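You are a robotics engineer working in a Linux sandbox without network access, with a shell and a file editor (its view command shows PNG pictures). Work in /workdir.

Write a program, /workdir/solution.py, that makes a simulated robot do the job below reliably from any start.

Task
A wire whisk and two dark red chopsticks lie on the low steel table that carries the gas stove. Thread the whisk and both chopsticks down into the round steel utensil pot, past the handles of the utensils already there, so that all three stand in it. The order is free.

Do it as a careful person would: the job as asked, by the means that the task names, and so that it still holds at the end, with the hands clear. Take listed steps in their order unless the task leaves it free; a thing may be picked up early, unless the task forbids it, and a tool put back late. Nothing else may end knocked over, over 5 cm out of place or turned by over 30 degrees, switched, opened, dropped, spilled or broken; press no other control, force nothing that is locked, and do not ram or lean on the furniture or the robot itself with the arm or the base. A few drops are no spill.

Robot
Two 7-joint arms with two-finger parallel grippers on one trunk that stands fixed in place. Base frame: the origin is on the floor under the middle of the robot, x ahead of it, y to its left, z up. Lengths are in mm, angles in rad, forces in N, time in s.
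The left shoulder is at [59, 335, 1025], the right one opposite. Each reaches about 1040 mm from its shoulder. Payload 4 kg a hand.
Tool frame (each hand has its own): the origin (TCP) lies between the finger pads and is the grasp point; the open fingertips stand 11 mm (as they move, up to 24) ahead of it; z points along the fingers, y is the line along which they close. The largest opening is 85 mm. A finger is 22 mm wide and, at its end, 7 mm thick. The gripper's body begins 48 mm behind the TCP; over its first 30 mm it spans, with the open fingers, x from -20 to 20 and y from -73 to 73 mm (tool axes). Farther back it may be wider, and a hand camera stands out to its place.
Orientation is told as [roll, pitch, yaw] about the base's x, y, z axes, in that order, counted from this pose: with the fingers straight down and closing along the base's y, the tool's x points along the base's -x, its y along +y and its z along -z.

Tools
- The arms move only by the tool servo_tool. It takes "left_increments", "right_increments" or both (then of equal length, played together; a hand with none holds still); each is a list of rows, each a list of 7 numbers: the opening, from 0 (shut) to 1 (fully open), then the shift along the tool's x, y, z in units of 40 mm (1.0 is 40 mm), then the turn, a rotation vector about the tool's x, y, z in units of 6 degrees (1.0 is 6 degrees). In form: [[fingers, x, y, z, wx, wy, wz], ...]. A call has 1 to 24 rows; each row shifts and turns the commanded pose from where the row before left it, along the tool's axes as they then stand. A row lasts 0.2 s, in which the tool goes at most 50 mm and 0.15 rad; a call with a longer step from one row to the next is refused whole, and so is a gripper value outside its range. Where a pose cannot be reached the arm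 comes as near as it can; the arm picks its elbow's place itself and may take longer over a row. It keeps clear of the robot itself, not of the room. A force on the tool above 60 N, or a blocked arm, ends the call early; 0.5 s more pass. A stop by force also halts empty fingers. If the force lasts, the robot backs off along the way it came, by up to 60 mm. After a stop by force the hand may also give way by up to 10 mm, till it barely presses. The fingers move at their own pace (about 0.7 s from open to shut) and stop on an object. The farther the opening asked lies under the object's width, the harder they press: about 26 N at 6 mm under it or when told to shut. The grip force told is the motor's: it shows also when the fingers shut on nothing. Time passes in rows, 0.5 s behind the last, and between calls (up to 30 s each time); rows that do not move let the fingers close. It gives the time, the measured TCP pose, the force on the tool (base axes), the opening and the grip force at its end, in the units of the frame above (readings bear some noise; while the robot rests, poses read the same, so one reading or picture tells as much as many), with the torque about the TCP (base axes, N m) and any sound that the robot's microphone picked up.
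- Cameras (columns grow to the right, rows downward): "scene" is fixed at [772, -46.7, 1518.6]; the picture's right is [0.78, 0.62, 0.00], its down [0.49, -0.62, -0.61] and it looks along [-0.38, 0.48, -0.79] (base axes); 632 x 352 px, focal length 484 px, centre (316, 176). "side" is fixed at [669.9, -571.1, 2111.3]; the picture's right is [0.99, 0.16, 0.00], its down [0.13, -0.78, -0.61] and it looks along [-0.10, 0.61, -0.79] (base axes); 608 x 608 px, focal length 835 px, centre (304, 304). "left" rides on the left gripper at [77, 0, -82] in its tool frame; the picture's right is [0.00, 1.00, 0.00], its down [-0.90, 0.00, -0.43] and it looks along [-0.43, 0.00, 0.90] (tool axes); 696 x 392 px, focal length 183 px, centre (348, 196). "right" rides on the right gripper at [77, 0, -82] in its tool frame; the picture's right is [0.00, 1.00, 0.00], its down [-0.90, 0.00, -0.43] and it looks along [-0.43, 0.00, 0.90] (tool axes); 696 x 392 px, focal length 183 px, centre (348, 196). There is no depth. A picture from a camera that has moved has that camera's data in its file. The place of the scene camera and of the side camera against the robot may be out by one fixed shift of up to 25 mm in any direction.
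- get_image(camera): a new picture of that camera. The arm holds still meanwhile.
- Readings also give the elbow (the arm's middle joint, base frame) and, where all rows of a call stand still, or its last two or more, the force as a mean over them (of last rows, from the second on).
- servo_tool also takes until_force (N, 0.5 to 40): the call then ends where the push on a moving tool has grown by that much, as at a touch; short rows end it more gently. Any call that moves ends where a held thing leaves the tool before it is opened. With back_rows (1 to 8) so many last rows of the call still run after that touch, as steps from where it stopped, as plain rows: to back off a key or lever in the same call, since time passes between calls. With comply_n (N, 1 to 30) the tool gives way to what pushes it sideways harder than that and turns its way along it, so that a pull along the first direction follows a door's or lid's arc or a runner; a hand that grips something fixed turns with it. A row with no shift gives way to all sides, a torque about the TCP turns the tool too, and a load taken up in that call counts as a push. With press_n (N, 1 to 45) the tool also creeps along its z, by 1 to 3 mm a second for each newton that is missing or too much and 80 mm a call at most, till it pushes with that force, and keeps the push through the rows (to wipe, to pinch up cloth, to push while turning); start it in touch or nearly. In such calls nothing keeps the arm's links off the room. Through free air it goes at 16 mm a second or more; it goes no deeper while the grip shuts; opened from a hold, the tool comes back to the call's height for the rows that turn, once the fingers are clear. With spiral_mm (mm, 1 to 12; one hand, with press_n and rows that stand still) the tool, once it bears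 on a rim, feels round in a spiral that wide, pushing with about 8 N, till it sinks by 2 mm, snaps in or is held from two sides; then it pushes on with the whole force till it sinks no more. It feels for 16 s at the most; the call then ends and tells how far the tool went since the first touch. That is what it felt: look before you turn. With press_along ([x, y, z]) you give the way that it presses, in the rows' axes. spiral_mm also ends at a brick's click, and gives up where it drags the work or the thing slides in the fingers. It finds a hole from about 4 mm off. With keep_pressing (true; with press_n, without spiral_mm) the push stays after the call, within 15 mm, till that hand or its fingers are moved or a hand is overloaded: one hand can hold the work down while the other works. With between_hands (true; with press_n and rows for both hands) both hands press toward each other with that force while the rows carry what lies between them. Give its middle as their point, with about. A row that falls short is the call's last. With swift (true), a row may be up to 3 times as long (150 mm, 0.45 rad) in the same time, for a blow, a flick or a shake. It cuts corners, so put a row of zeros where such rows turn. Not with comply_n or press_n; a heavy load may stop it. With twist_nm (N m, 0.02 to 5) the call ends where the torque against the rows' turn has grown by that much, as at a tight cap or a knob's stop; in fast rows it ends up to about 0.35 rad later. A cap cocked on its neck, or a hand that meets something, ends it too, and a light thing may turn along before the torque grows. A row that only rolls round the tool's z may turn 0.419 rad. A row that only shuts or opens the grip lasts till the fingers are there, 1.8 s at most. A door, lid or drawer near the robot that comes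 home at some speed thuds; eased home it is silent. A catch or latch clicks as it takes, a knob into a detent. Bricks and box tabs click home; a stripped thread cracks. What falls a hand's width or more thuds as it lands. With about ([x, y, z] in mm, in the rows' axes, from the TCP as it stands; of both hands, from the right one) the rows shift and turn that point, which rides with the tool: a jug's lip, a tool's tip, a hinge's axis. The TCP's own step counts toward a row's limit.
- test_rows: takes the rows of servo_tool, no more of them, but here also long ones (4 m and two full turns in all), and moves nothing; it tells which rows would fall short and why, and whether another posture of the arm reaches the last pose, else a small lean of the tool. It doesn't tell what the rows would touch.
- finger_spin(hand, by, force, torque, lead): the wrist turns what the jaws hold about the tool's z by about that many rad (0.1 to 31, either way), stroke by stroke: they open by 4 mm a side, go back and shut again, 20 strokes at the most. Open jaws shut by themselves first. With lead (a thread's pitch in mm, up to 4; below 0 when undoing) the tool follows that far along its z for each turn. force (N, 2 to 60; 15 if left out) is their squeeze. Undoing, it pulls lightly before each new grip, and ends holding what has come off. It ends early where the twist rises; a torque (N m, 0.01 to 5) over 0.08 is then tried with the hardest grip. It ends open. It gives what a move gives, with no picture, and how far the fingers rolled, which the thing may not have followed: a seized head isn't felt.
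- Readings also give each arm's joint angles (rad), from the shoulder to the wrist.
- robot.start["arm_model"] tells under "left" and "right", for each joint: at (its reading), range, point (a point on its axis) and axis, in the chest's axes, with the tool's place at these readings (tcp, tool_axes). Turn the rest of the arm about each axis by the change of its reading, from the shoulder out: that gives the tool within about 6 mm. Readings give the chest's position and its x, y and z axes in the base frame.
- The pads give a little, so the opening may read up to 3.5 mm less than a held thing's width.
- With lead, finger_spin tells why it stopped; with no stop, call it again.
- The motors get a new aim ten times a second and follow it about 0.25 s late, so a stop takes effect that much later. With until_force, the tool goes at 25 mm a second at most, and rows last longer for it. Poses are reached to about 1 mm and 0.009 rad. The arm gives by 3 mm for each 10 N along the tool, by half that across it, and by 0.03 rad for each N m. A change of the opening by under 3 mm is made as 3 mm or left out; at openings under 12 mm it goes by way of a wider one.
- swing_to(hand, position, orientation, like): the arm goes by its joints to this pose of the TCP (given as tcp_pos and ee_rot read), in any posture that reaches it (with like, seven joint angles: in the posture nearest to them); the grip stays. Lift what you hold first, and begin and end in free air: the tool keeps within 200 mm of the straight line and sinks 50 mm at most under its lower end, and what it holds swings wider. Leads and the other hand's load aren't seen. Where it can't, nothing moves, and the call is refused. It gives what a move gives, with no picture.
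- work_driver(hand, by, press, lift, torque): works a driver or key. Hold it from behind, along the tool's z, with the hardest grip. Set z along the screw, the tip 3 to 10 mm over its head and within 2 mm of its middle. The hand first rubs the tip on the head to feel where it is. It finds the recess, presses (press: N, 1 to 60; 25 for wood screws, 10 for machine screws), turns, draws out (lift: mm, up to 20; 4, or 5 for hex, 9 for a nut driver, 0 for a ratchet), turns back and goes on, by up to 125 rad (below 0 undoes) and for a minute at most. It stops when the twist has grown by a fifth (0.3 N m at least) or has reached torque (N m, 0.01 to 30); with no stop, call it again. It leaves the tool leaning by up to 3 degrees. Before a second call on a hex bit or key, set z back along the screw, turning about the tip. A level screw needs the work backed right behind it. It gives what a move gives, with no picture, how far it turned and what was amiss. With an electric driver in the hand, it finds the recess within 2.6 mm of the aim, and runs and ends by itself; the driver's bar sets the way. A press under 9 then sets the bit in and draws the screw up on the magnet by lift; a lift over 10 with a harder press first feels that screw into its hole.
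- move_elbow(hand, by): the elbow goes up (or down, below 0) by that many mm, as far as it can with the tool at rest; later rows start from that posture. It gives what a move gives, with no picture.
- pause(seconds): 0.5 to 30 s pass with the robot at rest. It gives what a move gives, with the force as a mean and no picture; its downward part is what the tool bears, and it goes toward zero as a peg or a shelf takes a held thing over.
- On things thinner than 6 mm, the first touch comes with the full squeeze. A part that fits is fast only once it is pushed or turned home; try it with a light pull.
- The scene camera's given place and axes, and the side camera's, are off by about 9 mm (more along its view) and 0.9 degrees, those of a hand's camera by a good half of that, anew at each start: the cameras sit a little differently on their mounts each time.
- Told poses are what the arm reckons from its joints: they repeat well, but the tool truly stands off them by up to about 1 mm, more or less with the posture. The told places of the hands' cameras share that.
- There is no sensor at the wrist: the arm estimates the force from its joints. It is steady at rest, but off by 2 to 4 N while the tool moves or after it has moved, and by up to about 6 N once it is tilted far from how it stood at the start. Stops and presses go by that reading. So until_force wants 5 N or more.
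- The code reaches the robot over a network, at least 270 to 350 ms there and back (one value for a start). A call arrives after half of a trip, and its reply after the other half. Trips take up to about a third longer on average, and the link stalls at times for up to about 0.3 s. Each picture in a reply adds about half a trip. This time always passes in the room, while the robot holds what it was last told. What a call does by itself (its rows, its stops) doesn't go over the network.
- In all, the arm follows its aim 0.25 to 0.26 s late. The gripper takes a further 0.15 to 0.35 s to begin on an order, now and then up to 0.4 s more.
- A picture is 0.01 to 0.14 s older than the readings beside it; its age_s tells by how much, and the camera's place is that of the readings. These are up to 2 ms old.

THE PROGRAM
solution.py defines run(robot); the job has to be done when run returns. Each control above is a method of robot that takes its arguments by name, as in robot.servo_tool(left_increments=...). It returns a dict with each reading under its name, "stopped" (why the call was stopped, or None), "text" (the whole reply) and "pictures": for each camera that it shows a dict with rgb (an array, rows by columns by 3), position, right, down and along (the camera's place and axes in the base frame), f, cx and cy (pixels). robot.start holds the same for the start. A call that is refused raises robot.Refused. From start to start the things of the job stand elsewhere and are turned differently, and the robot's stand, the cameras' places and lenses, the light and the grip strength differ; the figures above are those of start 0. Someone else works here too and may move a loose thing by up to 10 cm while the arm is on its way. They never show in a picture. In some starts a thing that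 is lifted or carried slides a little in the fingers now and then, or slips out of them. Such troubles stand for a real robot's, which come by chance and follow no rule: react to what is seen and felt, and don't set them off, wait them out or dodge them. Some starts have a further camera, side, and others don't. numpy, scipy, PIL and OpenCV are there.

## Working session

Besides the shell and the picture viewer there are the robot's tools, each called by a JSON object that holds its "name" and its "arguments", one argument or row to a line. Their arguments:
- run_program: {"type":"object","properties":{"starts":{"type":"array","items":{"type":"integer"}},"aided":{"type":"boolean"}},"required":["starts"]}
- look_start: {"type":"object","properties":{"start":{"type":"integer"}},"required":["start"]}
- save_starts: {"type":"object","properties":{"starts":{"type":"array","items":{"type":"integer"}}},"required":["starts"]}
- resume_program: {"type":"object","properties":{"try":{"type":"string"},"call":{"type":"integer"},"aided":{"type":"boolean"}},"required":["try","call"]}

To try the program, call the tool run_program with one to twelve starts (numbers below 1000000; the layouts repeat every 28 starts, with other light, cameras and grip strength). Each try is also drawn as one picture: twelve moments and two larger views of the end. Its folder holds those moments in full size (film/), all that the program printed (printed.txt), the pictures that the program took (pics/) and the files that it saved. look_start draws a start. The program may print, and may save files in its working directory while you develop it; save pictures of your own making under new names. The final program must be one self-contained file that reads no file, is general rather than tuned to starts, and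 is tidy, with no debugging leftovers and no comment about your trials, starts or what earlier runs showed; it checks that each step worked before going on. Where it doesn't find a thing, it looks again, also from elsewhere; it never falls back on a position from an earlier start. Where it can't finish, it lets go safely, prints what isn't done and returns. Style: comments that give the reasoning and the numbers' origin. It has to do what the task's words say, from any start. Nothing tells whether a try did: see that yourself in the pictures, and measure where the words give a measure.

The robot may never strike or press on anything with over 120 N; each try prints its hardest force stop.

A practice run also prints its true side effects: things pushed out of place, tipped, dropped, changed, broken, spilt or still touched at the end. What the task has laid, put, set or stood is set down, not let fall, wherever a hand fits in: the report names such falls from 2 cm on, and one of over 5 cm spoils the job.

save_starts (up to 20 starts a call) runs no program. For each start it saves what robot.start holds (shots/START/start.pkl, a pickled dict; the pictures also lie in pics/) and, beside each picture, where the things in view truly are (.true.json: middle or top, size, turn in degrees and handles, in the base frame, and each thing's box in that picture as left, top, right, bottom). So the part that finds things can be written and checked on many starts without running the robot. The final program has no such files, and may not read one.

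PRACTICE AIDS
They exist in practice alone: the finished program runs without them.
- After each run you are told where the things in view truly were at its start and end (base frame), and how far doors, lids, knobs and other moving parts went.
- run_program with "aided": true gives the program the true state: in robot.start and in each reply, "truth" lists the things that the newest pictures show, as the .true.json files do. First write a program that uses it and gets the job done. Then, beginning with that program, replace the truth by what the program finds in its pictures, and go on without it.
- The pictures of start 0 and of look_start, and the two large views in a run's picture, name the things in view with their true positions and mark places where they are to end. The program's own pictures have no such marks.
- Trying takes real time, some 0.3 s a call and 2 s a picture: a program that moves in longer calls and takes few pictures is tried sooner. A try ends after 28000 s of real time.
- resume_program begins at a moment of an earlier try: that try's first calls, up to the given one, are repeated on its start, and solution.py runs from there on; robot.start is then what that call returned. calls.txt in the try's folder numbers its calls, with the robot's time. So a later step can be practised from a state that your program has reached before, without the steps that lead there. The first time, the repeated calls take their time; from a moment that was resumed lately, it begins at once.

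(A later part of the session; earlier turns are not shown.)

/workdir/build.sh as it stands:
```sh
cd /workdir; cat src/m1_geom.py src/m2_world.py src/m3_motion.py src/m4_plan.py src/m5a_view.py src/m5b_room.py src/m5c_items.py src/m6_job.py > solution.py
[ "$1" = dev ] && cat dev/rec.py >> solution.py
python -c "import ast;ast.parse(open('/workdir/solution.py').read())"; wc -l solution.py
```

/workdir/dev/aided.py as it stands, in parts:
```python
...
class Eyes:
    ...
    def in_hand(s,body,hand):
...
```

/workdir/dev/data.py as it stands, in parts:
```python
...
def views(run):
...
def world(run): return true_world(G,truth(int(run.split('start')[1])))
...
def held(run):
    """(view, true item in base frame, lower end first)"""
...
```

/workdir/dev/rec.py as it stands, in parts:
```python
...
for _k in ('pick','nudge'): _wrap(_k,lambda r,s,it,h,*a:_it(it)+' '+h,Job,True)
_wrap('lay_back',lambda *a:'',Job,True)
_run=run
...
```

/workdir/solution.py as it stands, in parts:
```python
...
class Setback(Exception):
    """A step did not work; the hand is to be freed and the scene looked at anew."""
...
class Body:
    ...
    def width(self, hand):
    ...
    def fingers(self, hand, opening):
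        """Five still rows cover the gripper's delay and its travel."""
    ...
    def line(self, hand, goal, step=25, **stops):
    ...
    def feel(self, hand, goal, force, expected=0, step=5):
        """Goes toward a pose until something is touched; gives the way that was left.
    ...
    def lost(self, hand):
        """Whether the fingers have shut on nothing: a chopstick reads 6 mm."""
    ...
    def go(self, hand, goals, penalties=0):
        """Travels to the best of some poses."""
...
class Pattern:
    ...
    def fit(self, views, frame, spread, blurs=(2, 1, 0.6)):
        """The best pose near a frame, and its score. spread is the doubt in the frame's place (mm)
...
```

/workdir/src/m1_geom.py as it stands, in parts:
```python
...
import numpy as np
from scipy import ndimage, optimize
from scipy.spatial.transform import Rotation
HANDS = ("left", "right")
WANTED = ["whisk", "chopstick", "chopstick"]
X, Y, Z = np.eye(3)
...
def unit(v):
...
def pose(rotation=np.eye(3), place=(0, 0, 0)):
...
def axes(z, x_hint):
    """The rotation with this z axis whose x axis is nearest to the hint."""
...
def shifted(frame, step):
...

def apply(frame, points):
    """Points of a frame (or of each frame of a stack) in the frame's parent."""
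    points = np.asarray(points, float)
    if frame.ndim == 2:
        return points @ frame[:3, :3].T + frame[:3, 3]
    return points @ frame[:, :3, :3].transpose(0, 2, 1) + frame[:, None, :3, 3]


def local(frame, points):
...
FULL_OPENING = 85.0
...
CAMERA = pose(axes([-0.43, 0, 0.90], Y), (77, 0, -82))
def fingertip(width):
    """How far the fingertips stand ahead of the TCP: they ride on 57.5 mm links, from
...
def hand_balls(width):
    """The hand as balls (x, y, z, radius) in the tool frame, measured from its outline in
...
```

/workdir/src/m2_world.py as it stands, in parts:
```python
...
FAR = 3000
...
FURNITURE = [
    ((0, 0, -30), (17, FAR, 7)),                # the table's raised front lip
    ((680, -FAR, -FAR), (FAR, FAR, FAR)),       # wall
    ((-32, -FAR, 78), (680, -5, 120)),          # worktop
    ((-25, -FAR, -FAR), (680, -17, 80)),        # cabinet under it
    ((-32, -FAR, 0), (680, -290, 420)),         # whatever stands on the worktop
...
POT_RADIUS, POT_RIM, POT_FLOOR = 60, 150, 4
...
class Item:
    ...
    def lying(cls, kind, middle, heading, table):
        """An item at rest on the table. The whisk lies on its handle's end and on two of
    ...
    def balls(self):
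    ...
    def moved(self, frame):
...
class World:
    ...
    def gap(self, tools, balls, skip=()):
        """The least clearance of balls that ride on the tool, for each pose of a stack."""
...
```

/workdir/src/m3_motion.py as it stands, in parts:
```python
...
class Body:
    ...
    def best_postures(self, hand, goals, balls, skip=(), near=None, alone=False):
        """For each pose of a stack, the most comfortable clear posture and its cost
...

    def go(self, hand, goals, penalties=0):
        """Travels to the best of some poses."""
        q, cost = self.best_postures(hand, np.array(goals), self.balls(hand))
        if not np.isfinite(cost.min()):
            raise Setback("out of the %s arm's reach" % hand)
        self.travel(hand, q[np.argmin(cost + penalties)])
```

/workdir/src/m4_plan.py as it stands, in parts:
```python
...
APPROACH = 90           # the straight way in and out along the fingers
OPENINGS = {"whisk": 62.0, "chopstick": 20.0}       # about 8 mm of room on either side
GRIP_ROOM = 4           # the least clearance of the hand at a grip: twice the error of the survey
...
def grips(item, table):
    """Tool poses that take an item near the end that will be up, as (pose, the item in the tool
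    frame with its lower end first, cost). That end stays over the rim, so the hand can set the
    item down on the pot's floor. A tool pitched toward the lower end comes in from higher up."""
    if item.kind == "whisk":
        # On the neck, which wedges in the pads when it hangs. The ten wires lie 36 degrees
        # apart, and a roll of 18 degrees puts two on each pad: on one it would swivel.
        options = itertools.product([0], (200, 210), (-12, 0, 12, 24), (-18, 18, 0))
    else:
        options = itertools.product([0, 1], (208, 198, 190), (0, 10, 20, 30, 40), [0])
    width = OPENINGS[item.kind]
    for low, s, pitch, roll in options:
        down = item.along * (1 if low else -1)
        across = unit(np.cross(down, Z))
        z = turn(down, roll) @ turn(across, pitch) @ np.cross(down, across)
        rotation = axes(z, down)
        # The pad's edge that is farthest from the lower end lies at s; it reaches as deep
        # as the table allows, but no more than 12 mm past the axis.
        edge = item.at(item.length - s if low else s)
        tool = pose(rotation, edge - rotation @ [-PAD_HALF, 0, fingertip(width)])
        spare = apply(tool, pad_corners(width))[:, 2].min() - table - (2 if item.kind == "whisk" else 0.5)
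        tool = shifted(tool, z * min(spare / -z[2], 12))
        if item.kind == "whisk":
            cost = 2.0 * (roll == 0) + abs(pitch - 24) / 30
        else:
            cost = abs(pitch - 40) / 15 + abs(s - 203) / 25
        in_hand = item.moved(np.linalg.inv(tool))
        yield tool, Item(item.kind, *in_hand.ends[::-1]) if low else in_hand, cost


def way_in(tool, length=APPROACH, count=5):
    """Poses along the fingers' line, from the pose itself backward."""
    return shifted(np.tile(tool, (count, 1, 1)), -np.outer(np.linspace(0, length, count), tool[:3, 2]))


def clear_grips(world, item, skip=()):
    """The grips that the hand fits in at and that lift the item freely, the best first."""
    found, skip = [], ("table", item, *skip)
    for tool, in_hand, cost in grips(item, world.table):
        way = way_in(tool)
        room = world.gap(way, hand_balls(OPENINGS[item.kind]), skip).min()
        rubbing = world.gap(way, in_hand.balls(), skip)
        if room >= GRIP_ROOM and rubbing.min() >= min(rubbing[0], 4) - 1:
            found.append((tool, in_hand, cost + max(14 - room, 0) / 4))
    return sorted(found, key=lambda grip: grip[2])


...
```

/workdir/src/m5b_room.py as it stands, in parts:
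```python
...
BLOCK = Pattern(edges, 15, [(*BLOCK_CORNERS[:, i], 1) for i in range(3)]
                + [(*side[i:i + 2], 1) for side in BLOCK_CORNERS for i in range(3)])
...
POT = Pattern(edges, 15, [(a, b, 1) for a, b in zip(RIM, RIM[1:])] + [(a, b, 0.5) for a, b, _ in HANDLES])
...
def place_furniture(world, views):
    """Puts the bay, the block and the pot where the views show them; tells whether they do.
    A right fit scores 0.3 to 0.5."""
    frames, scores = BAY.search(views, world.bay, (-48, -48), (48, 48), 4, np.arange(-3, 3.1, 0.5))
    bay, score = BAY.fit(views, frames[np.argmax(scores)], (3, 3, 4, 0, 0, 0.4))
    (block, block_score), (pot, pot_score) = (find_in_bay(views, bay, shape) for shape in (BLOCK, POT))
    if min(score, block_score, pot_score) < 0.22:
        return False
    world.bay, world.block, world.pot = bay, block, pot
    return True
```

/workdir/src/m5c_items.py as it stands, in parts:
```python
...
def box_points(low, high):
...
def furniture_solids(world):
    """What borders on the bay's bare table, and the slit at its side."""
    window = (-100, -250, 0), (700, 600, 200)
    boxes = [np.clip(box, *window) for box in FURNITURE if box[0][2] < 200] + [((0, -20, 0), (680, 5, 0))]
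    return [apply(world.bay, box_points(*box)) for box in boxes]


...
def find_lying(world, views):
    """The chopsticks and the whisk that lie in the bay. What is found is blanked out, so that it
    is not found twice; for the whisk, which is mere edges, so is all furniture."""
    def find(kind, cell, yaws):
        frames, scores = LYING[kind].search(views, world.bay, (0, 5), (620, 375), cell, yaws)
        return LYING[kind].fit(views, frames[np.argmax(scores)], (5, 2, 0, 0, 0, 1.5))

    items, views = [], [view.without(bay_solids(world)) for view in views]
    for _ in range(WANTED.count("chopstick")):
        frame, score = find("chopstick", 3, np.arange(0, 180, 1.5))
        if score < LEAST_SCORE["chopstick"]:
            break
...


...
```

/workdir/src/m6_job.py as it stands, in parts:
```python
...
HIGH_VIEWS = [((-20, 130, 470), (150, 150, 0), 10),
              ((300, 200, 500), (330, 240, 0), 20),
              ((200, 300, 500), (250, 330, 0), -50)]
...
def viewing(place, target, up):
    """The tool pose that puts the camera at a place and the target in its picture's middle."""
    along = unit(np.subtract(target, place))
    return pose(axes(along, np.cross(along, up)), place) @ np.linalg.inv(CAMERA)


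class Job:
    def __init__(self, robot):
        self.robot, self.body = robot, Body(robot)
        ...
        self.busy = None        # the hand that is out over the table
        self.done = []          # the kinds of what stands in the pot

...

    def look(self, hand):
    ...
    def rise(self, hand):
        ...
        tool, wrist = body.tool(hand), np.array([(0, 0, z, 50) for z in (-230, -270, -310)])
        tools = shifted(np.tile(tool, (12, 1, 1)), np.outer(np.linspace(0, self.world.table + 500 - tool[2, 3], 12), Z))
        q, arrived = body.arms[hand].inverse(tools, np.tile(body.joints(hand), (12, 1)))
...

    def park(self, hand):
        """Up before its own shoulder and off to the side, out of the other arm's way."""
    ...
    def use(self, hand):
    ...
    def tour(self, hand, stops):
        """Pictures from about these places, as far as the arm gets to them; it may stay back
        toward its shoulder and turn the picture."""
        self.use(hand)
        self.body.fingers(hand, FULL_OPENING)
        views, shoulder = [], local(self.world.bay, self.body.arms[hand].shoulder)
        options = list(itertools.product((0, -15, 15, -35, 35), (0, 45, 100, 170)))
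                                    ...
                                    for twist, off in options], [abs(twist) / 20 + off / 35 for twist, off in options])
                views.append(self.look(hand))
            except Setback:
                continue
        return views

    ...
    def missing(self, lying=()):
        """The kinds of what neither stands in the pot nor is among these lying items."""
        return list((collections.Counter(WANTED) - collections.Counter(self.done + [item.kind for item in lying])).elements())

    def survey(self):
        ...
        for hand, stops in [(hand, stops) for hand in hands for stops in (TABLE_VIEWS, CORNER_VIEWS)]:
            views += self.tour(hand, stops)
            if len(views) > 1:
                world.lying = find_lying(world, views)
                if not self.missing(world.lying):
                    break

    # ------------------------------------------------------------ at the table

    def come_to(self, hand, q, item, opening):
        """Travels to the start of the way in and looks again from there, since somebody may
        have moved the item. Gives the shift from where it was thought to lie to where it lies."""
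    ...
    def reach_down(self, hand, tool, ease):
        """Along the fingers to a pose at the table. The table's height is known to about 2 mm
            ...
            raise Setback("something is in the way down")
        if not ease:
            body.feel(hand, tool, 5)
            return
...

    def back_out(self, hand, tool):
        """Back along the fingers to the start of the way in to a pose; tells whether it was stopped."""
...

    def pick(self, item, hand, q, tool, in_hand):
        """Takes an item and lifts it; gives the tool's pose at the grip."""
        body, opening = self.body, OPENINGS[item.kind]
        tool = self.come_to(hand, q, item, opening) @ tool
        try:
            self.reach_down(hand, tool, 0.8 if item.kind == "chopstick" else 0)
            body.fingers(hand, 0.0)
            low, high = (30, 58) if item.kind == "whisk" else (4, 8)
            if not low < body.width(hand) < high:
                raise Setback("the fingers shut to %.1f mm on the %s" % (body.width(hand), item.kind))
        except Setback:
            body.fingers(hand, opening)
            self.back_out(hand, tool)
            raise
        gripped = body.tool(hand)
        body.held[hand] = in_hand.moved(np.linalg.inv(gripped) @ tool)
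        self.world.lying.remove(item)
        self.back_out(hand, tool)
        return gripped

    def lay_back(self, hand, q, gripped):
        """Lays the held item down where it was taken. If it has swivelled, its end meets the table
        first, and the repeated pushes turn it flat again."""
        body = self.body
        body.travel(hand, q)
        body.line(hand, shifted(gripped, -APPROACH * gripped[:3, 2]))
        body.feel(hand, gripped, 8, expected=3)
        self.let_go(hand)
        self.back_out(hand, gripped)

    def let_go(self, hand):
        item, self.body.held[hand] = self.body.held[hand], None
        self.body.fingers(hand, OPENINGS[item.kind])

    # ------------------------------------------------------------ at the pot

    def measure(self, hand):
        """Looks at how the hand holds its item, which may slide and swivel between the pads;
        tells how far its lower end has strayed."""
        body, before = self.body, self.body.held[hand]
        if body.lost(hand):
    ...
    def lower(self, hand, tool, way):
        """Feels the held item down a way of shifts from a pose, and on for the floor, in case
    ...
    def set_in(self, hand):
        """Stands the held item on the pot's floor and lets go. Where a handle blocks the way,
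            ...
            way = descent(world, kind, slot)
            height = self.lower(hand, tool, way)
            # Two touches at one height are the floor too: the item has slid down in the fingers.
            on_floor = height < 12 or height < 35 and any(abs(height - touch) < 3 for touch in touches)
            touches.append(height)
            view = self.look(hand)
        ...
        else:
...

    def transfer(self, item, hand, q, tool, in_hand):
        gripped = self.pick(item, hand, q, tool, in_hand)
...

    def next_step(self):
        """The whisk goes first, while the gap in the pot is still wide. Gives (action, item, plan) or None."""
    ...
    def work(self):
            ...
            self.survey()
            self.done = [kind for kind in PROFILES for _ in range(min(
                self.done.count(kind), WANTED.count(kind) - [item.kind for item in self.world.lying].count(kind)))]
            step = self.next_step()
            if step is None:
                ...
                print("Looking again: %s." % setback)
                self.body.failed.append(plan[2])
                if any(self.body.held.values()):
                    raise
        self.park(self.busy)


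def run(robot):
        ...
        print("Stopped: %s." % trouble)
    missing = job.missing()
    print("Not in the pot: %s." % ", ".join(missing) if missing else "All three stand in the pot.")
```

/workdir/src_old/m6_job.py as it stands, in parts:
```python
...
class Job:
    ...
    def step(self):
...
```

```bash
cd /workdir; python - <<'E'
import re
def sub(f,a,b):
    s=open('src/'+f).read(); assert s.count(a)==1,(f,a,s.count(a)); open('src/'+f,'w').write(s.replace(a,b))
sub('m1_geom.py','from scipy import ndimage, optimize','from scipy import optimize')
sub('m2_world.py','''    ((680, -FAR, -FAR), (FAR, FAR, FAR)),       # wall
''','''    ((680, -FAR, -FAR), (FAR, FAR, FAR)),       # wall
    ((-FAR, -FAR, -FAR), (-1300, FAR, FAR)),    # the wall behind the robot
''')
sub('m5c_items.py','''    boxes = [np.clip(box, *window) for box in FURNITURE if box[0][2] < 200] + [((0, -20, 0), (680, 5, 0))]
    return [apply(world.bay, box_points(*box)) for box in boxes]''','''    boxes = [(low, high) for low, high in np.clip(FURNITURE, *window) if (low < high).all()]
    return [apply(world.bay, box_points(*box)) for box in boxes + [((0, -20, 0), (680, 5, 0))]]''')
sub('m4_plan.py','''            cost = 2.0 * (roll == 0) + abs(pitch - 24) / 30
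        else:
            cost = abs(pitch - 40) / 15 + abs(s - 203) / 25''','''            cost = 2.0 * (roll == 0) + abs(pitch - 12) / 30
        else:
            # The flatter the pads' edge, the longer it bears on the stick.
            cost = abs(pitch - 10) / 15 + abs(s - 198) / 25''')
sub('m5b_room.py','''    world.bay, world.block, world.pot = bay, block, pot
    return True
''','''    world.bay, world.block, world.pot = bay, block, pot
    return True


def furniture_in_place(world, views):
    """Whether the pot and the block, which stand loose, still show where they were found.
    In views of the table they score over 0.4 there, and about 0.2 if they are 25 mm off."""
    return all(shape.fit(views, frame, (2, 2, 0, 0, 0, 1), (1, 0.6))[1] > 0.33
               for shape, frame in ((POT, world.pot), (BLOCK, world.block)))
''')
f='m6_job.py'
sub(f,'''        return list((collections.Counter(WANTED) - collections.Counter(self.done + [item.kind for item in lying])).elements())
''','''        return list((WANTED - self.done - kinds(lying)).elements())
''')
sub('m1_geom.py','WANTED = ["whisk", "chopstick", "chopstick"]','WANTED = collections.Counter(whisk=1, chopstick=2)')
sub('m5c_items.py','range(WANTED.count("chopstick"))','range(WANTED["chopstick"])')
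sub(f,"        self.done = []          # the kinds of what stands in the pot","        self.done = collections.Counter()       # what stands in the pot, by kind")
sub(f,'''class Job:
''','''def kinds(items):
    return collections.Counter(item.kind for item in items)


class Job:
''')
sub(f,'''            views += self.tour(hand, stops)
            if len(views) > 1:
                world.lying = find_lying(world, views)
                if not self.missing(world.lying):
                    break
''','''            views += self.tour(hand, stops)
            if len(views) < 2:
                continue
            if not furniture_in_place(world, views):
                place_furniture(world, views + self.tour(hand, HIGH_VIEWS))
            world.lying = find_lying(world, views)
            if not self.missing(world.lying):
                break
        self.done &= WANTED - kinds(world.lying)        # what lies on the table is not in the pot
''')
sub(f,'''        if not ease:
            body.feel(hand, tool, 5)''','''        over_edge = local(self.world.bay, apply(tool, Z * fingertip(0)))[0] < 0
        if not ease or over_edge:
            body.feel(hand, tool, 5)''')
s=open('src/'+f).read()
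a=s.index('    def pick(self'); b=s.index('    def let_go(self')
s=s[:a]+'''    def pick(self, item, hand, q, tool, in_hand):
        """Shuts the fingers on an item; their opening tells whether they have it."""
        body, opening = self.body, OPENINGS[item.kind]
        tool = self.come_to(hand, q, item, opening) @ tool
        try:
            self.reach_down(hand, tool, 0.6 if item.kind == "chopstick" else 0)
            body.fingers(hand, 0.0)
            low, high = (30, 58) if item.kind == "whisk" else (4, 8)
            if not low < body.width(hand) < high:
                raise Setback("the fingers shut to %.1f mm on the %s" % (body.width(hand), item.kind))
        except Setback:
            body.fingers(hand, opening)
            self.back_out(hand, tool)
            raise
        body.held[hand] = in_hand.moved(np.linalg.inv(body.tool(hand)) @ tool)
        self.world.lying.remove(item)

    def way_up(self, hand):
        """Straight up where that is clear, which keeps the item over the table; else back along the fingers."""
        tool = self.body.tool(hand)
        gaps = self.world.gap(along(tool, APPROACH * Z), self.body.balls(hand), ("table",))
        return Z if gaps.min() >= min(gaps[0], GRIP_ROOM) - 1 else -tool[:3, 2]

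    def lay_back(self, hand, gripped, up):
        """Lays the held item down where it was taken, or failing that on what is under it. If it
        has swivelled, its end meets the table first, and the repeated pushes turn it flat again."""
        body = self.body
        droop = max(self.world.table - apply(gripped, body.held[hand].ends[0])[2], 0)
        try:
            if not body.lost(hand):
                body.go(hand, [shifted(gripped, up * (droop + 50))])
                body.feel(hand, gripped, 8, expected=3)
        except Setback:
            if not body.lost(hand):
                body.feel(hand, shifted(body.tool(hand), -500 * Z), 6)
        touched = not body.lost(hand)
        self.let_go(hand)
        if touched:
            self.back_out(hand, body.tool(hand))

'''+s[b:]
a=s.index('    def transfer(self'); b=s.index('    def next_step(self')
s=s[:a]+'''    def transfer(self, item, hand, *plan):
        self.pick(item, hand, *plan)
        gripped, up = self.body.tool(hand), self.way_up(hand)
        try:
            self.body.line(hand, shifted(gripped, APPROACH * up), step=15)
            self.set_in(hand)
        finally:
            if self.body.held[hand] is not None:
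                self.lay_back(hand, gripped, up)

'''+s[b:]
a=s.index('            self.done = [kind for kind'); b=s.index('            step = self.next_step()')
s=s[:a]+s[b:]
s=s.replace('''                self.body.failed.append(plan[2])
                if any(self.body.held.values()):
                    raise
        self.park(self.busy)
''','''                self.body.failed.append(plan[2])
''')
s=s.replace('''    missing = job.missing()
    print("Not in the pot: %s." % ", ".join(missing) if missing else "All three stand in the pot.")''','''    if job.busy:
        job.park(job.busy)
    missing = job.missing()
    print("Not set into the pot: %s." % ", ".join(missing) if missing else "All three stand in the pot.")''')
s=s.replace('''        self.look(hand)
        self.done.append(kind)''','''        self.done[kind] += 1''')
s=s.replace('''            height = self.lower(hand, tool, way)
''','''            height = self.lower(hand, tool, way)
            if body.lost(hand) and height < POT_RIM - 50:       # it slipped out well inside the pot
                break
''')
open('src/'+f,'w').write(s)
sub('m4_plan.py','''def way_in(tool, length=APPROACH, count=5):
    """Poses along the fingers' line, from the pose itself backward."""
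    return shifted(np.tile(tool, (count, 1, 1)), -np.outer(np.linspace(0, length, count), tool[:3, 2]))


''','')
sub('m4_plan.py','way = way_in(tool)','way = along(tool, -APPROACH * tool[:3, 2])')
sub('m1_geom.py','''def apply(frame, points):''','''def along(frame, step, count=5):
    """A stack of poses on the way from a frame to the end of a step."""
    return shifted(np.tile(frame, (count, 1, 1)), np.linspace(0 * step, step, count))


def apply(frame, points):''')
sub(f,'''        tools = shifted(np.tile(tool, (12, 1, 1)), np.outer(np.linspace(0, self.world.table + 500 - tool[2, 3], 12), Z))''','''        tools = along(tool, Z * (self.world.table + 500 - tool[2, 3]), 12)''')
sub(f,'''    along = unit(np.subtract(target, place))
    return pose(axes(along, np.cross(along, up)), place) @ np.linalg.inv(CAMERA)''','''    sight = unit(np.subtract(target, place))
    return pose(axes(sight, np.cross(sight, up)), place) @ np.linalg.inv(CAMERA)''')
E
grep -n "way_in\|ndimage\|WANTED" src/*.py
sed -i "s/^_wrap('lay_back'/_wrap('furniture_in_place',lambda r,*a:r) if 0 else None\n_wrap('lay_back'/" dev/rec.py; sh build.sh dev; python -m pyflakes solution.py 2>&1 | head
```

```text
src/m1_geom.py:11:WANTED = collections.Counter(whisk=1, chopstick=2)
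src/m5c_items.py:70:    for _ in range(WANTED["chopstick"]):
src/m6_job.py:138:        return list((WANTED - self.done - kinds(lying)).elements())
src/m6_job.py:154:        self.done &= WANTED - kinds(world.lying)        # what lies on the table is not in the pot
1562 solution.py
python3.13: No module named pyflakes
```

```bash
cd /workdir; cat > dev/ed.py <<'E'
def sub(f,a,b):
    s=open('/workdir/src/'+f).read(); assert s.count(a)==1,(f,a,s.count(a)); open('/workdir/src/'+f,'w').write(s.replace(a,b))
E
cd dev; python - <<'E'
from ed import *
sub('m3_motion.py','''    def go(self, hand, goals, penalties=0):
        """Travels to the best of some poses."""
        q, cost = self.best_postures(hand, np.array(goals), self.balls(hand))
''','''    def go(self, hand, goals, penalties=0):
        """Travels to the best of some poses; an empty hand gets room to open there."""
        balls = hand_balls(FULL_OPENING) if self.held[hand] is None else self.balls(hand)
        q, cost = self.best_postures(hand, np.array(goals), balls)
''')
sub('m6_job.py','''        self.use(hand)
        self.body.fingers(hand, FULL_OPENING)
        views''','''        self.use(hand)
        views''')
sub('m6_job.py','''                views.append(self.look(hand))
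            except Setback:
                continue
''','''            except Setback:
                continue
            if self.body.opening[hand] < FULL_OPENING:
                self.body.fingers(hand, FULL_OPENING)
            views.append(self.look(hand))
''')
sub('m6_job.py','''        """Pictures from about these places, as far as the arm gets to them; it may stay back
        toward its shoulder and turn the picture."""''','''        """Pictures from about these places, as far as the arm gets to them; it may stay back
        toward its shoulder and turn the picture. Open fingers hide the least."""''')
E
cd ..; sed -i "/furniture_in_place/d" dev/rec.py; sh build.sh dev
```

```text
1563 solution.py
```

{"name": "run_program", "arguments": {
  "starts": [0,7,9,10,14,15],
  "aided": true
}}

```text
start 0: the program ran to its end; ended at 597 s after 252 calls; force stops 0; side effects: none; picture: runs/014_start0/film.png
truly, at the start (base frame, mm): whisk middle [450.0, 417.0, 707.0], turned -6.0 degrees; utensil pot top [686.0, 636.0, 684.0], turned 45.0 degrees; red lacquer chopstick middle [622.0, 269.0, 683.0], turned 45.0 degrees; red lacquer chopstick middle [566.0, 325.0, 683.0], turned 45.0 degrees; black wok middle [372.0, 635.0, 912.0], turned -87.0 degrees; glass wok lid middle [368.0, 714.0, 984.0], turned 45.0 degrees; steel ladle middle [717.0, 601.0, 820.0], turned 105.0 degrees; steel skimmer middle [704.0, 591.0, 811.0], turned 109.0 degrees; steel wok turner middle [728.0, 619.0, 826.0], turned 104.0 degrees; steel utensil pot middle [686.0, 636.0, 755.0], turned 45.0 degrees; near burner knob middle [203.0, 549.0, 789.0], turned to 0.0 degrees (shut 0.0, open 160.0); slotted wooden block middle [714.0, 481.0, 750.0], turned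 45.0 degrees
truly, at the end (base frame, mm): whisk middle [595.0, 675.0, 707.0], turned -126.0 degrees; utensil pot top [653.0, 638.0, 684.0], turned 44.0 degrees; red lacquer chopstick middle [626.0, 639.0, 779.0], turned 120.0 degrees; red lacquer chopstick middle [628.0, 651.0, 779.0], turned -86.0 degrees; glass wok lid middle [368.0, 714.0, 984.0], turned 45.0 degrees; black wok middle [372.0, 635.0, 912.0], turned -87.0 degrees; near burner knob middle [203.0, 549.0, 789.0], turned to 0.0 degrees (shut 0.0, open 160.0); steel ladle middle [684.0, 603.0, 820.0], turned 104.0 degrees; steel skimmer middle [671.0, 593.0, 811.0], turned 109.0 degrees; steel wok turner middle [695.0, 620.0, 826.0], turned 103.0 degrees
truly, parts that move: near burner knob turns from 0 (shut) to 160 (open) degrees: 0 at the start, 0 to 0 on the way, 0 at the end; steel worktop first drawer slides from 0 (shut) to 464 (open) mm: 0 at the start, 0 to 0 on the way, 0 at the end; hood oil tray slides from 0 (shut) to 70 (open) mm: 0 at the start, 0 to 0 on the way, 0 at the end; steel worktop first left door turns from 0 (shut) to 92 (open) degrees: 0 at the start, 0 to 0 on the way, 0 at the end

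start 7: the program ran to its end; ended at 565 s after 241 calls; force stops 0; side effects: none; picture: runs/014_start7/film.png
truly, at the start (base frame, mm): whisk middle [656.0, 29.0, 707.0], turned -58.0 degrees; utensil pot top [985.0, 65.0, 684.0], turned 0.0 degrees; red lacquer chopstick middle [680.0, -150.0, 683.0], turned 0.0 degrees; red lacquer chopstick middle [775.0, -126.0, 683.0], turned -180.0 degrees; near burner knob middle [582.0, 345.0, 789.0], turned to 0.0 degrees (shut 0.0, open 160.0); black wok middle [762.0, 286.0, 912.0], turned -132.0 degrees; glass wok lid middle [815.0, 345.0, 984.0], turned 0.0 degrees
truly, at the end (base frame, mm): whisk middle [989.0, 99.0, 820.0], turned 19.0 degrees; utensil pot top [985.0, 65.0, 684.0], turned 0.0 degrees; red lacquer chopstick middle [964.0, 93.0, 782.0], turned -119.0 degrees; red lacquer chopstick middle [968.0, 87.0, 782.0], turned 61.0 degrees
truly, parts that move: near burner knob turns from 0 (shut) to 160 (open) degrees: 0 at the start, 0 to 0 on the way, 0 at the end; far burner knob turns from 0 (shut) to 160 (open) degrees: 0 at the start, 0 to 0 on the way, 0 at the end; steel worktop first drawer slides from 0 (shut) to 464 (open) mm: 0 at the start, 0 to 0 on the way, 0 at the end; hood oil tray slides from 0 (shut) to 70 (open) mm: 0 at the start, 0 to 0 on the way, 0 at the end

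start 9: the program ran to its end; ended at 577 s after 246 calls; force stops 0; side effects: none; picture: runs/014_start9/film.png
truly, at the start (base frame, mm): whisk middle [634.0, 35.0, 707.0], turned -175.0 degrees; utensil pot top [935.0, 15.0, 684.0], turned 0.0 degrees; red lacquer chopstick middle [630.0, -200.0, 683.0], turned 0.0 degrees; red lacquer chopstick middle [630.0, -120.0, 683.0], turned 0.0 degrees; near burner knob middle [532.0, 295.0, 789.0], turned to 0.0 degrees (shut 0.0, open 160.0); black wok middle [712.0, 236.0, 912.0], turned -132.0 degrees; glass wok lid middle [765.0, 295.0, 984.0], turned 0.0 degrees
truly, at the end (base frame, mm): whisk middle [938.0, 56.0, 815.0], turned 19.0 degrees; utensil pot top [935.0, 15.0, 684.0], turned 0.0 degrees; red lacquer chopstick middle [912.0, 34.0, 780.0], turned 78.0 degrees; red lacquer chopstick middle [904.0, 39.0, 784.0], turned -106.0 degrees; far burner knob middle [532.0, 630.0, 789.0], turned to 0.0 degrees (shut 0.0, open 160.0)
truly, parts that move: near burner knob turns from 0 (shut) to 160 (open) degrees: 0 at the start, 0 to 0 on the way, 0 at the end; far burner knob turns from 0 (shut) to 160 (open) degrees: 0 at the start, 0 to 0 on the way, 0 at the end; steel worktop first drawer slides from 0 (shut) to 464 (open) mm: 0 at the start, 0 to 0 on the way, 0 at the end; hood oil tray slides from 0 (shut) to 70 (open) mm: 0 at the start, 0 to 0 on the way, 0 at the end; steel worktop first left door turns from 0 (shut) to 92 (open) degrees: 0 at the start, 0 to 0 on the way, 0 at the end

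start 10: the program ran to its end; ended at 535 s after 231 calls; force stops 0; side effects: none; picture: runs/014_start10/film.png
truly, at the start (base frame, mm): whisk middle [674.0, 62.0, 707.0], turned -160.0 degrees; red lacquer chopstick middle [701.0, -221.0, 683.0], turned -9.0 degrees; red lacquer chopstick middle [630.0, -120.0, 683.0], turned 0.0 degrees; near burner knob middle [532.0, 295.0, 789.0], turned to 0.0 degrees (shut 0.0, open 160.0); black wok middle [712.0, 236.0, 912.0], turned -132.0 degrees; glass wok lid middle [765.0, 295.0, 984.0], turned 0.0 degrees; slotted wooden block middle [845.0, -115.0, 750.0], turned 0.0 degrees; steel skimmer middle [916.0, -30.0, 811.0], turned 64.0 degrees; steel ladle middle [932.0, -32.0, 820.0], turned 60.0 degrees
truly, at the end (base frame, mm): whisk middle [937.0, 44.0, 819.0], turned 32.0 degrees; red lacquer chopstick middle [910.0, 37.0, 782.0], turned -107.0 degrees; red lacquer chopstick middle [902.0, 42.0, 786.0], turned -110.0 degrees; far burner knob middle [532.0, 630.0, 789.0], turned to 0.0 degrees (shut 0.0, open 160.0)
truly, parts that move: near burner knob turns from 0 (shut) to 160 (open) degrees: 0 at the start, 0 to 0 on the way, 0 at the end; far burner knob turns from 0 (shut) to 160 (open) degrees: 0 at the start, 0 to 0 on the way, 0 at the end; steel worktop first drawer slides from 0 (shut) to 464 (open) mm: 0 at the start, 0 to 0 on the way, 0 at the end; hood oil tray slides from 0 (shut) to 70 (open) mm: 0 at the start, 0 to 0 on the way, 0 at the end; steel worktop first left door turns from 0 (shut) to 92 (open) degrees: 0 at the start, 0 to 0 on the way, 0 at the end

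start 14: the program ran to its end; ended at 705 s after 305 calls; force stops 0; side effects: none; picture: runs/014_start14/film.png
truly, at the start (base frame, mm): whisk middle [683.0, 21.0, 707.0], turned 177.0 degrees; red lacquer chopstick middle [630.0, -200.0, 683.0], turned 0.0 degrees; red lacquer chopstick middle [630.0, -120.0, 683.0], turned 0.0 degrees; near burner knob middle [532.0, 295.0, 789.0], turned to 0.0 degrees (shut 0.0, open 160.0); black wok middle [712.0, 236.0, 912.0], turned -132.0 degrees; glass wok lid middle [765.0, 295.0, 984.0], turned 0.0 degrees
truly, at the end (base frame, mm): whisk middle [922.0, 9.0, 816.0], turned -101.0 degrees; red lacquer chopstick middle [919.0, 38.0, 780.0], turned 59.0 degrees; red lacquer chopstick middle [924.0, 44.0, 780.0], turned -131.0 degrees; far burner knob middle [532.0, 630.0, 789.0], turned to 0.0 degrees (shut 0.0, open 160.0)
truly, parts that move: near burner knob turns from 0 (shut) to 160 (open) degrees: 0 at the start, 0 to 0 on the way, 0 at the end; far burner knob turns from 0 (shut) to 160 (open) degrees: 0 at the start, 0 to 0 on the way, 0 at the end; steel worktop first drawer slides from 0 (shut) to 464 (open) mm: 0 at the start, 0 to 0 on the way, 0 at the end; hood oil tray slides from 0 (shut) to 70 (open) mm: 0 at the start, 0 to 0 on the way, 0 at the end

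start 15: the program ran to its end; ended at 670 s after 281 calls; force stops 0; side effects: none; picture: runs/014_start15/film.png
truly, at the start (base frame, mm): whisk middle [634.0, 21.0, 707.0], turned 171.0 degrees; utensil pot top [935.0, -35.0, 684.0], turned 0.0 degrees; red lacquer chopstick middle [660.0, -259.0, 683.0], turned -173.0 degrees; red lacquer chopstick middle [630.0, -170.0, 683.0], turned 0.0 degrees; black wok middle [712.0, 186.0, 912.0], turned -132.0 degrees; near burner knob middle [532.0, 245.0, 789.0], turned to 0.0 degrees (shut 0.0, open 160.0); glass wok lid middle [765.0, 245.0, 984.0], turned 0.0 degrees; slotted wooden block middle [845.0, -165.0, 750.0], turned 0.0 degrees; steel skimmer middle [916.0, -80.0, 811.0], turned 64.0 degrees; steel ladle middle [932.0, -82.0, 820.0], turned 60.0 degrees
truly, at the end (base frame, mm): whisk middle [945.0, -7.0, 817.0], turned 30.0 degrees; utensil pot top [935.0, -35.0, 684.0], turned 0.0 degrees; red lacquer chopstick middle [915.0, -11.0, 782.0], turned 62.0 degrees; red lacquer chopstick middle [908.0, -4.0, 785.0], turned -119.0 degrees; far burner knob middle [532.0, 580.0, 789.0], turned to 0.0 degrees (shut 0.0, open 160.0)
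truly, parts that move: near burner knob turns from 0 (shut) to 160 (open) degrees: 0 at the start, 0 to 0 on the way, 0 at the end; far burner knob turns from 0 (shut) to 160 (open) degrees: 0 at the start, 0 to 0 on the way, 0 at the end; steel worktop first drawer slides from 0 (shut) to 464 (open) mm: 0 at the start, 0 to 0 on the way, 0 at the end; hood oil tray slides from 0 (shut) to 70 (open) mm: 0 at the start, 0 to 0 on the way, 0 at the end; steel worktop first left door turns from 0 (shut) to 92 (open) degrees: 0 at the start, 0 to 0 on the way, 0 at the end
```

```bash
cd /workdir; cat runs/014_start0/trace.txt; for s in 7 9 10 14 15; do echo == $s; grep -v "place_furn\|held_\|hidden" runs/014_start$s/trace.txt | cut -c1-170; done
```

```text
#18 place_furniture True n3 (563.6 139.5 679.4|44.5) (344.9 136.7 0.0|0.8) (433.8 266.2 0.0|3.5)
#35 place_furniture True n7 (564.7 141.4 679.9|44.7) (345.6 135.7 0.0|0.1) (435.1 265.7 0.0|0.3)
#65 place_furniture True n14 (565.9 140.5 680.1|44.9) (345.4 135.8 0.0|0.0) (435.3 265.1 0.0|1.1)
#78 find_lying n3 ch[[20, 130], [240, 130]] ch[[20, 50], [240, 50]] wh[[14, 388], [202, 168]]
#78 pick wh[[14, 388], [202, 168]] left
#89 lying_shift [2.3, 1.4]
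#95 held_whisk p11.7 y-0.1 tip[196, -1, 50] -> p9.7 y2.6 tip[187, 8, 46] 0.20 w44.0
#99 held_whisk p9.7 y2.6 tip[187, 8, 46] -> p19.4 y0.0 tip[166, -1, 77] 0.22 w40.8
#103 held_whisk p19.4 y0.0 tip[166, -1, 77] -> p23.5 y0.2 tip[159, 0, 91] 0.19 w40.8
  #108 servo l t263 [632.4, 617.6, 878.7] F [0, -3, 2] w 5.5 5 stopped in row 22 (left hand): the held thing left the tool; the commanded pose is now the
#109 lower -21.7
#137 place_furniture True n6 (565.1 140.9 679.8|44.8) (345.6 135.5 0.0|-0.0) (413.6 290.5 0.0|1.2)
#137 find_lying n3 ch[[20, 131], [240, 130]] ch[[20, 50], [240, 50]]
#137 pick ch[[20, 131], [240, 130]] left
#142 lying_shift [-0.2, 0.3]
#149 held_chopstick p9.6 y-0.1 tip[185, -1, 55] -> p9.6 y1.0 tip[185, 2, 55] 0.75 w6.0
#155 held_chopstick p9.6 y1.0 tip[185, 2, 55] -> p9.6 y0.3 tip[185, 1, 55] 0.65 w6.0
#159 lower 1.4
#160 hidden_by_pot True
#177 find_lying n3 ch[[20, 50], [240, 50]]
#177 nudge ch[[20, 50], [240, 50]] left
#181 lying_shift [-0.8, -1.1]
#202 find_lying n3 ch[[20, 52], [239, 77]]
#202 pick ch[[20, 52], [239, 77]] left
#211 lying_shift [0.8, 0.3]
#218 held_chopstick p9.8 y0.2 tip[184, 1, 56] -> p9.8 y0.9 tip[184, 2, 56] 0.79 w6.0
#223 held_chopstick p9.8 y0.9 tip[184, 2, 56] -> p9.8 y-0.1 tip[184, 0, 56] 0.77 w6.0
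#227 lower 2.6
#228 hidden_by_pot True
#246 find_lying n3 
All three stand in the pot.
calls 253 t 597.0 cpu 45
== 7
#77 find_lying n3 ch[[19, 50], [239, 50]] ch[[114, 74], [334, 73]] wh[[25, 353], [182, 110]]
#77 pick wh[[25, 353], [182, 110]] left
#81 lying_shift [-2.4, 1.5]
#96 lower -3.3
#116 find_lying n3 ch[[20, 50], [240, 50]] ch[[98, 73], [318, 75]]
#116 nudge ch[[20, 50], [240, 50]] right
#124 lying_shift [-0.4, 0.5]
#143 find_lying n3 ch[[115, 75], [335, 76]] ch[[239, 51], [20, 73]]
#143 pick ch[[239, 51], [20, 73]] left
#153 lying_shift [0.2, 1.1]
#171 lower 0.9
#187 find_lying n3 ch[[95, 74], [315, 74]]
#187 pick ch[[95, 74], [315, 74]] left
#191 lying_shift [0.7, -0.5]
#209 lower 21.9
#221 lower 21.9
#237 find_lying n3 
All three stand in the pot.
calls 241 t 564.8 cpu 41
== 9
#74 find_lying n3 ch[[20, 131], [240, 131]] ch[[20, 50], [240, 51]] wh[[280, 302], [-7, 273]]
#74 pick wh[[280, 302], [-7, 273]] right
#84 lying_shift None
Looking again: the whisk is no longer where it was.
#97 find_lying n3 ch[[19, 51], [239, 50]] ch[[21, 132], [241, 130]] wh[[331, 265], [68, 146]]
#97 pick wh[[331, 265], [68, 146]] right
#101 lying_shift [2.1, -2.2]
#120 lower -4.0
#138 find_lying n3 ch[[21, 132], [241, 130]] ch[[20, 51], [240, 50]]
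#138 pick ch[[21, 132], [241, 130]] right
#143 lying_shift [-0.1, -0.0]
#159 lower -1.8
#177 find_lying n3 ch[[20, 50], [240, 50]]
#177 nudge ch[[20, 50], [240, 50]] right
#180 lying_shift [-0.0, -1.8]
#201 find_lying n3 ch[[20, 53], [239, 76]]
#201 pick ch[[20, 53], [239, 76]] right
#205 lying_shift [-0.9, 0.6]
#222 lower 0.5
#242 find_lying n3 
All three stand in the pot.
calls 246 t 577.2 cpu 41
== 10
#76 find_lying n3 ch[[21, 130], [241, 130]] ch[[311, 11], [94, 46]] wh[[312, 364], [41, 265]]
#76 pick wh[[312, 364], [41, 265]] right
#86 lying_shift [2.4, 1.4]
#102 lower -2.1
#120 find_lying n3 ch[[19, 131], [239, 131]] ch[[312, 12], [94, 47]]
#120 pick ch[[19, 131], [239, 131]] right
#125 lying_shift [0.1, -0.7]
#143 lower 0.7
#161 find_lying n3 ch[[312, 12], [94, 47]]
#161 nudge ch[[312, 12], [94, 47]] right
#164 lying_shift [0.3, 1.1]
#184 find_lying n3 ch[[311, 14], [103, 86]]
#184 pick ch[[311, 14], [103, 86]] right
#189 lying_shift [1.3, 0.2]
#206 lower -0.9
#225 find_lying n3 
All three stand in the pot.
calls 229 t 535.2 cpu 39
== 14
#76 find_lying n3 ch[[19, 131], [239, 131]] ch[[20, 50], [240, 51]] wh[[331, 265], [42, 279]]
#76 pick wh[[331, 265], [42, 279]] right
#85 lying_shift [-4.5, 2.6]
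#103 lower -4.8
#120 find_lying n3 ch[[21, 132], [241, 131]] ch[[21, 51], [241, 51]]
#120 pick ch[[21, 132], [241, 131]] right
#125 lying_shift [-0.1, 0.0]
#143 lower 54.1
#155 lower 50.9
#167 lower 54.1
#170 lay_back 
Looking again: no clear way for the right arm.
#191 find_lying n3 ch[[22, 132], [242, 132]] ch[[21, 50], [241, 51]]
#191 pick ch[[22, 132], [242, 132]] right
#196 lying_shift [0.2, -0.5]
#212 lower 1.0
#230 find_lying n3 ch[[21, 50], [241, 51]]
#230 nudge ch[[21, 50], [241, 51]] right
#233 lying_shift [-0.2, 0.2]
#254 find_lying n3 ch[[21, 53], [239, 79]]
#254 pick ch[[21, 53], [239, 79]] right
#262 lying_shift [0.3, 0.6]
#282 lower 0.3
#301 find_lying n3 
All three stand in the pot.
calls 305 t 704.8 cpu 57
== 15
#77 find_lying n3 ch[[20, 131], [240, 131]] ch[[51, 28], [269, 55]] wh[[279, 300], [-7, 342]]
#77 nudge wh[[279, 300], [-7, 342]] right
#86 lying_shift [-2.7, 9.2]
#106 find_lying n3 ch[[52, 27], [270, 56]] ch[[20, 130], [240, 131]] wh[[279, 296], [-10, 288]]
#106 pick wh[[279, 296], [-10, 288]] right
#111 lying_shift [4.9, -1.4]
  #118 swing r t294 [617.6, -56.0, 861.6] F [3, 1, 3] w 3.1  stopped (right hand): the held thing left the tool; the commanded pose is now the measured
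#118 lay_back 
Looking again: a swing ended early: stopped (right hand): the held thing left the tool; the commanded pose is now the measured one.
#131 find_lying n3 ch[[52, 27], [270, 56]] ch[[20, 131], [240, 131]] wh[[222, 293], [-53, 205]]
#131 pick wh[[222, 293], [-53, 205]] right
#135 lying_shift [-0.2, -0.6]
#151 lower -5.0
#171 find_lying n3 ch[[51, 27], [269, 55]] ch[[20, 131], [240, 130]]
#171 pick ch[[20, 131], [240, 130]] right
#176 lying_shift [-0.7, -0.3]
#192 lower -0.8
#212 find_lying n3 ch[[51, 27], [269, 56]]
#212 nudge ch[[51, 27], [269, 56]] right
#215 lying_shift [-1.2, -0.9]
#235 find_lying n3 ch[[269, 68], [49, 74]]
#235 pick ch[[269, 68], [49, 74]] right
#240 lying_shift [0.7, -0.4]
#257 lower -1.7
#277 find_lying n3 
All three stand in the pot.
calls 281 t 669.7 cpu 49
```

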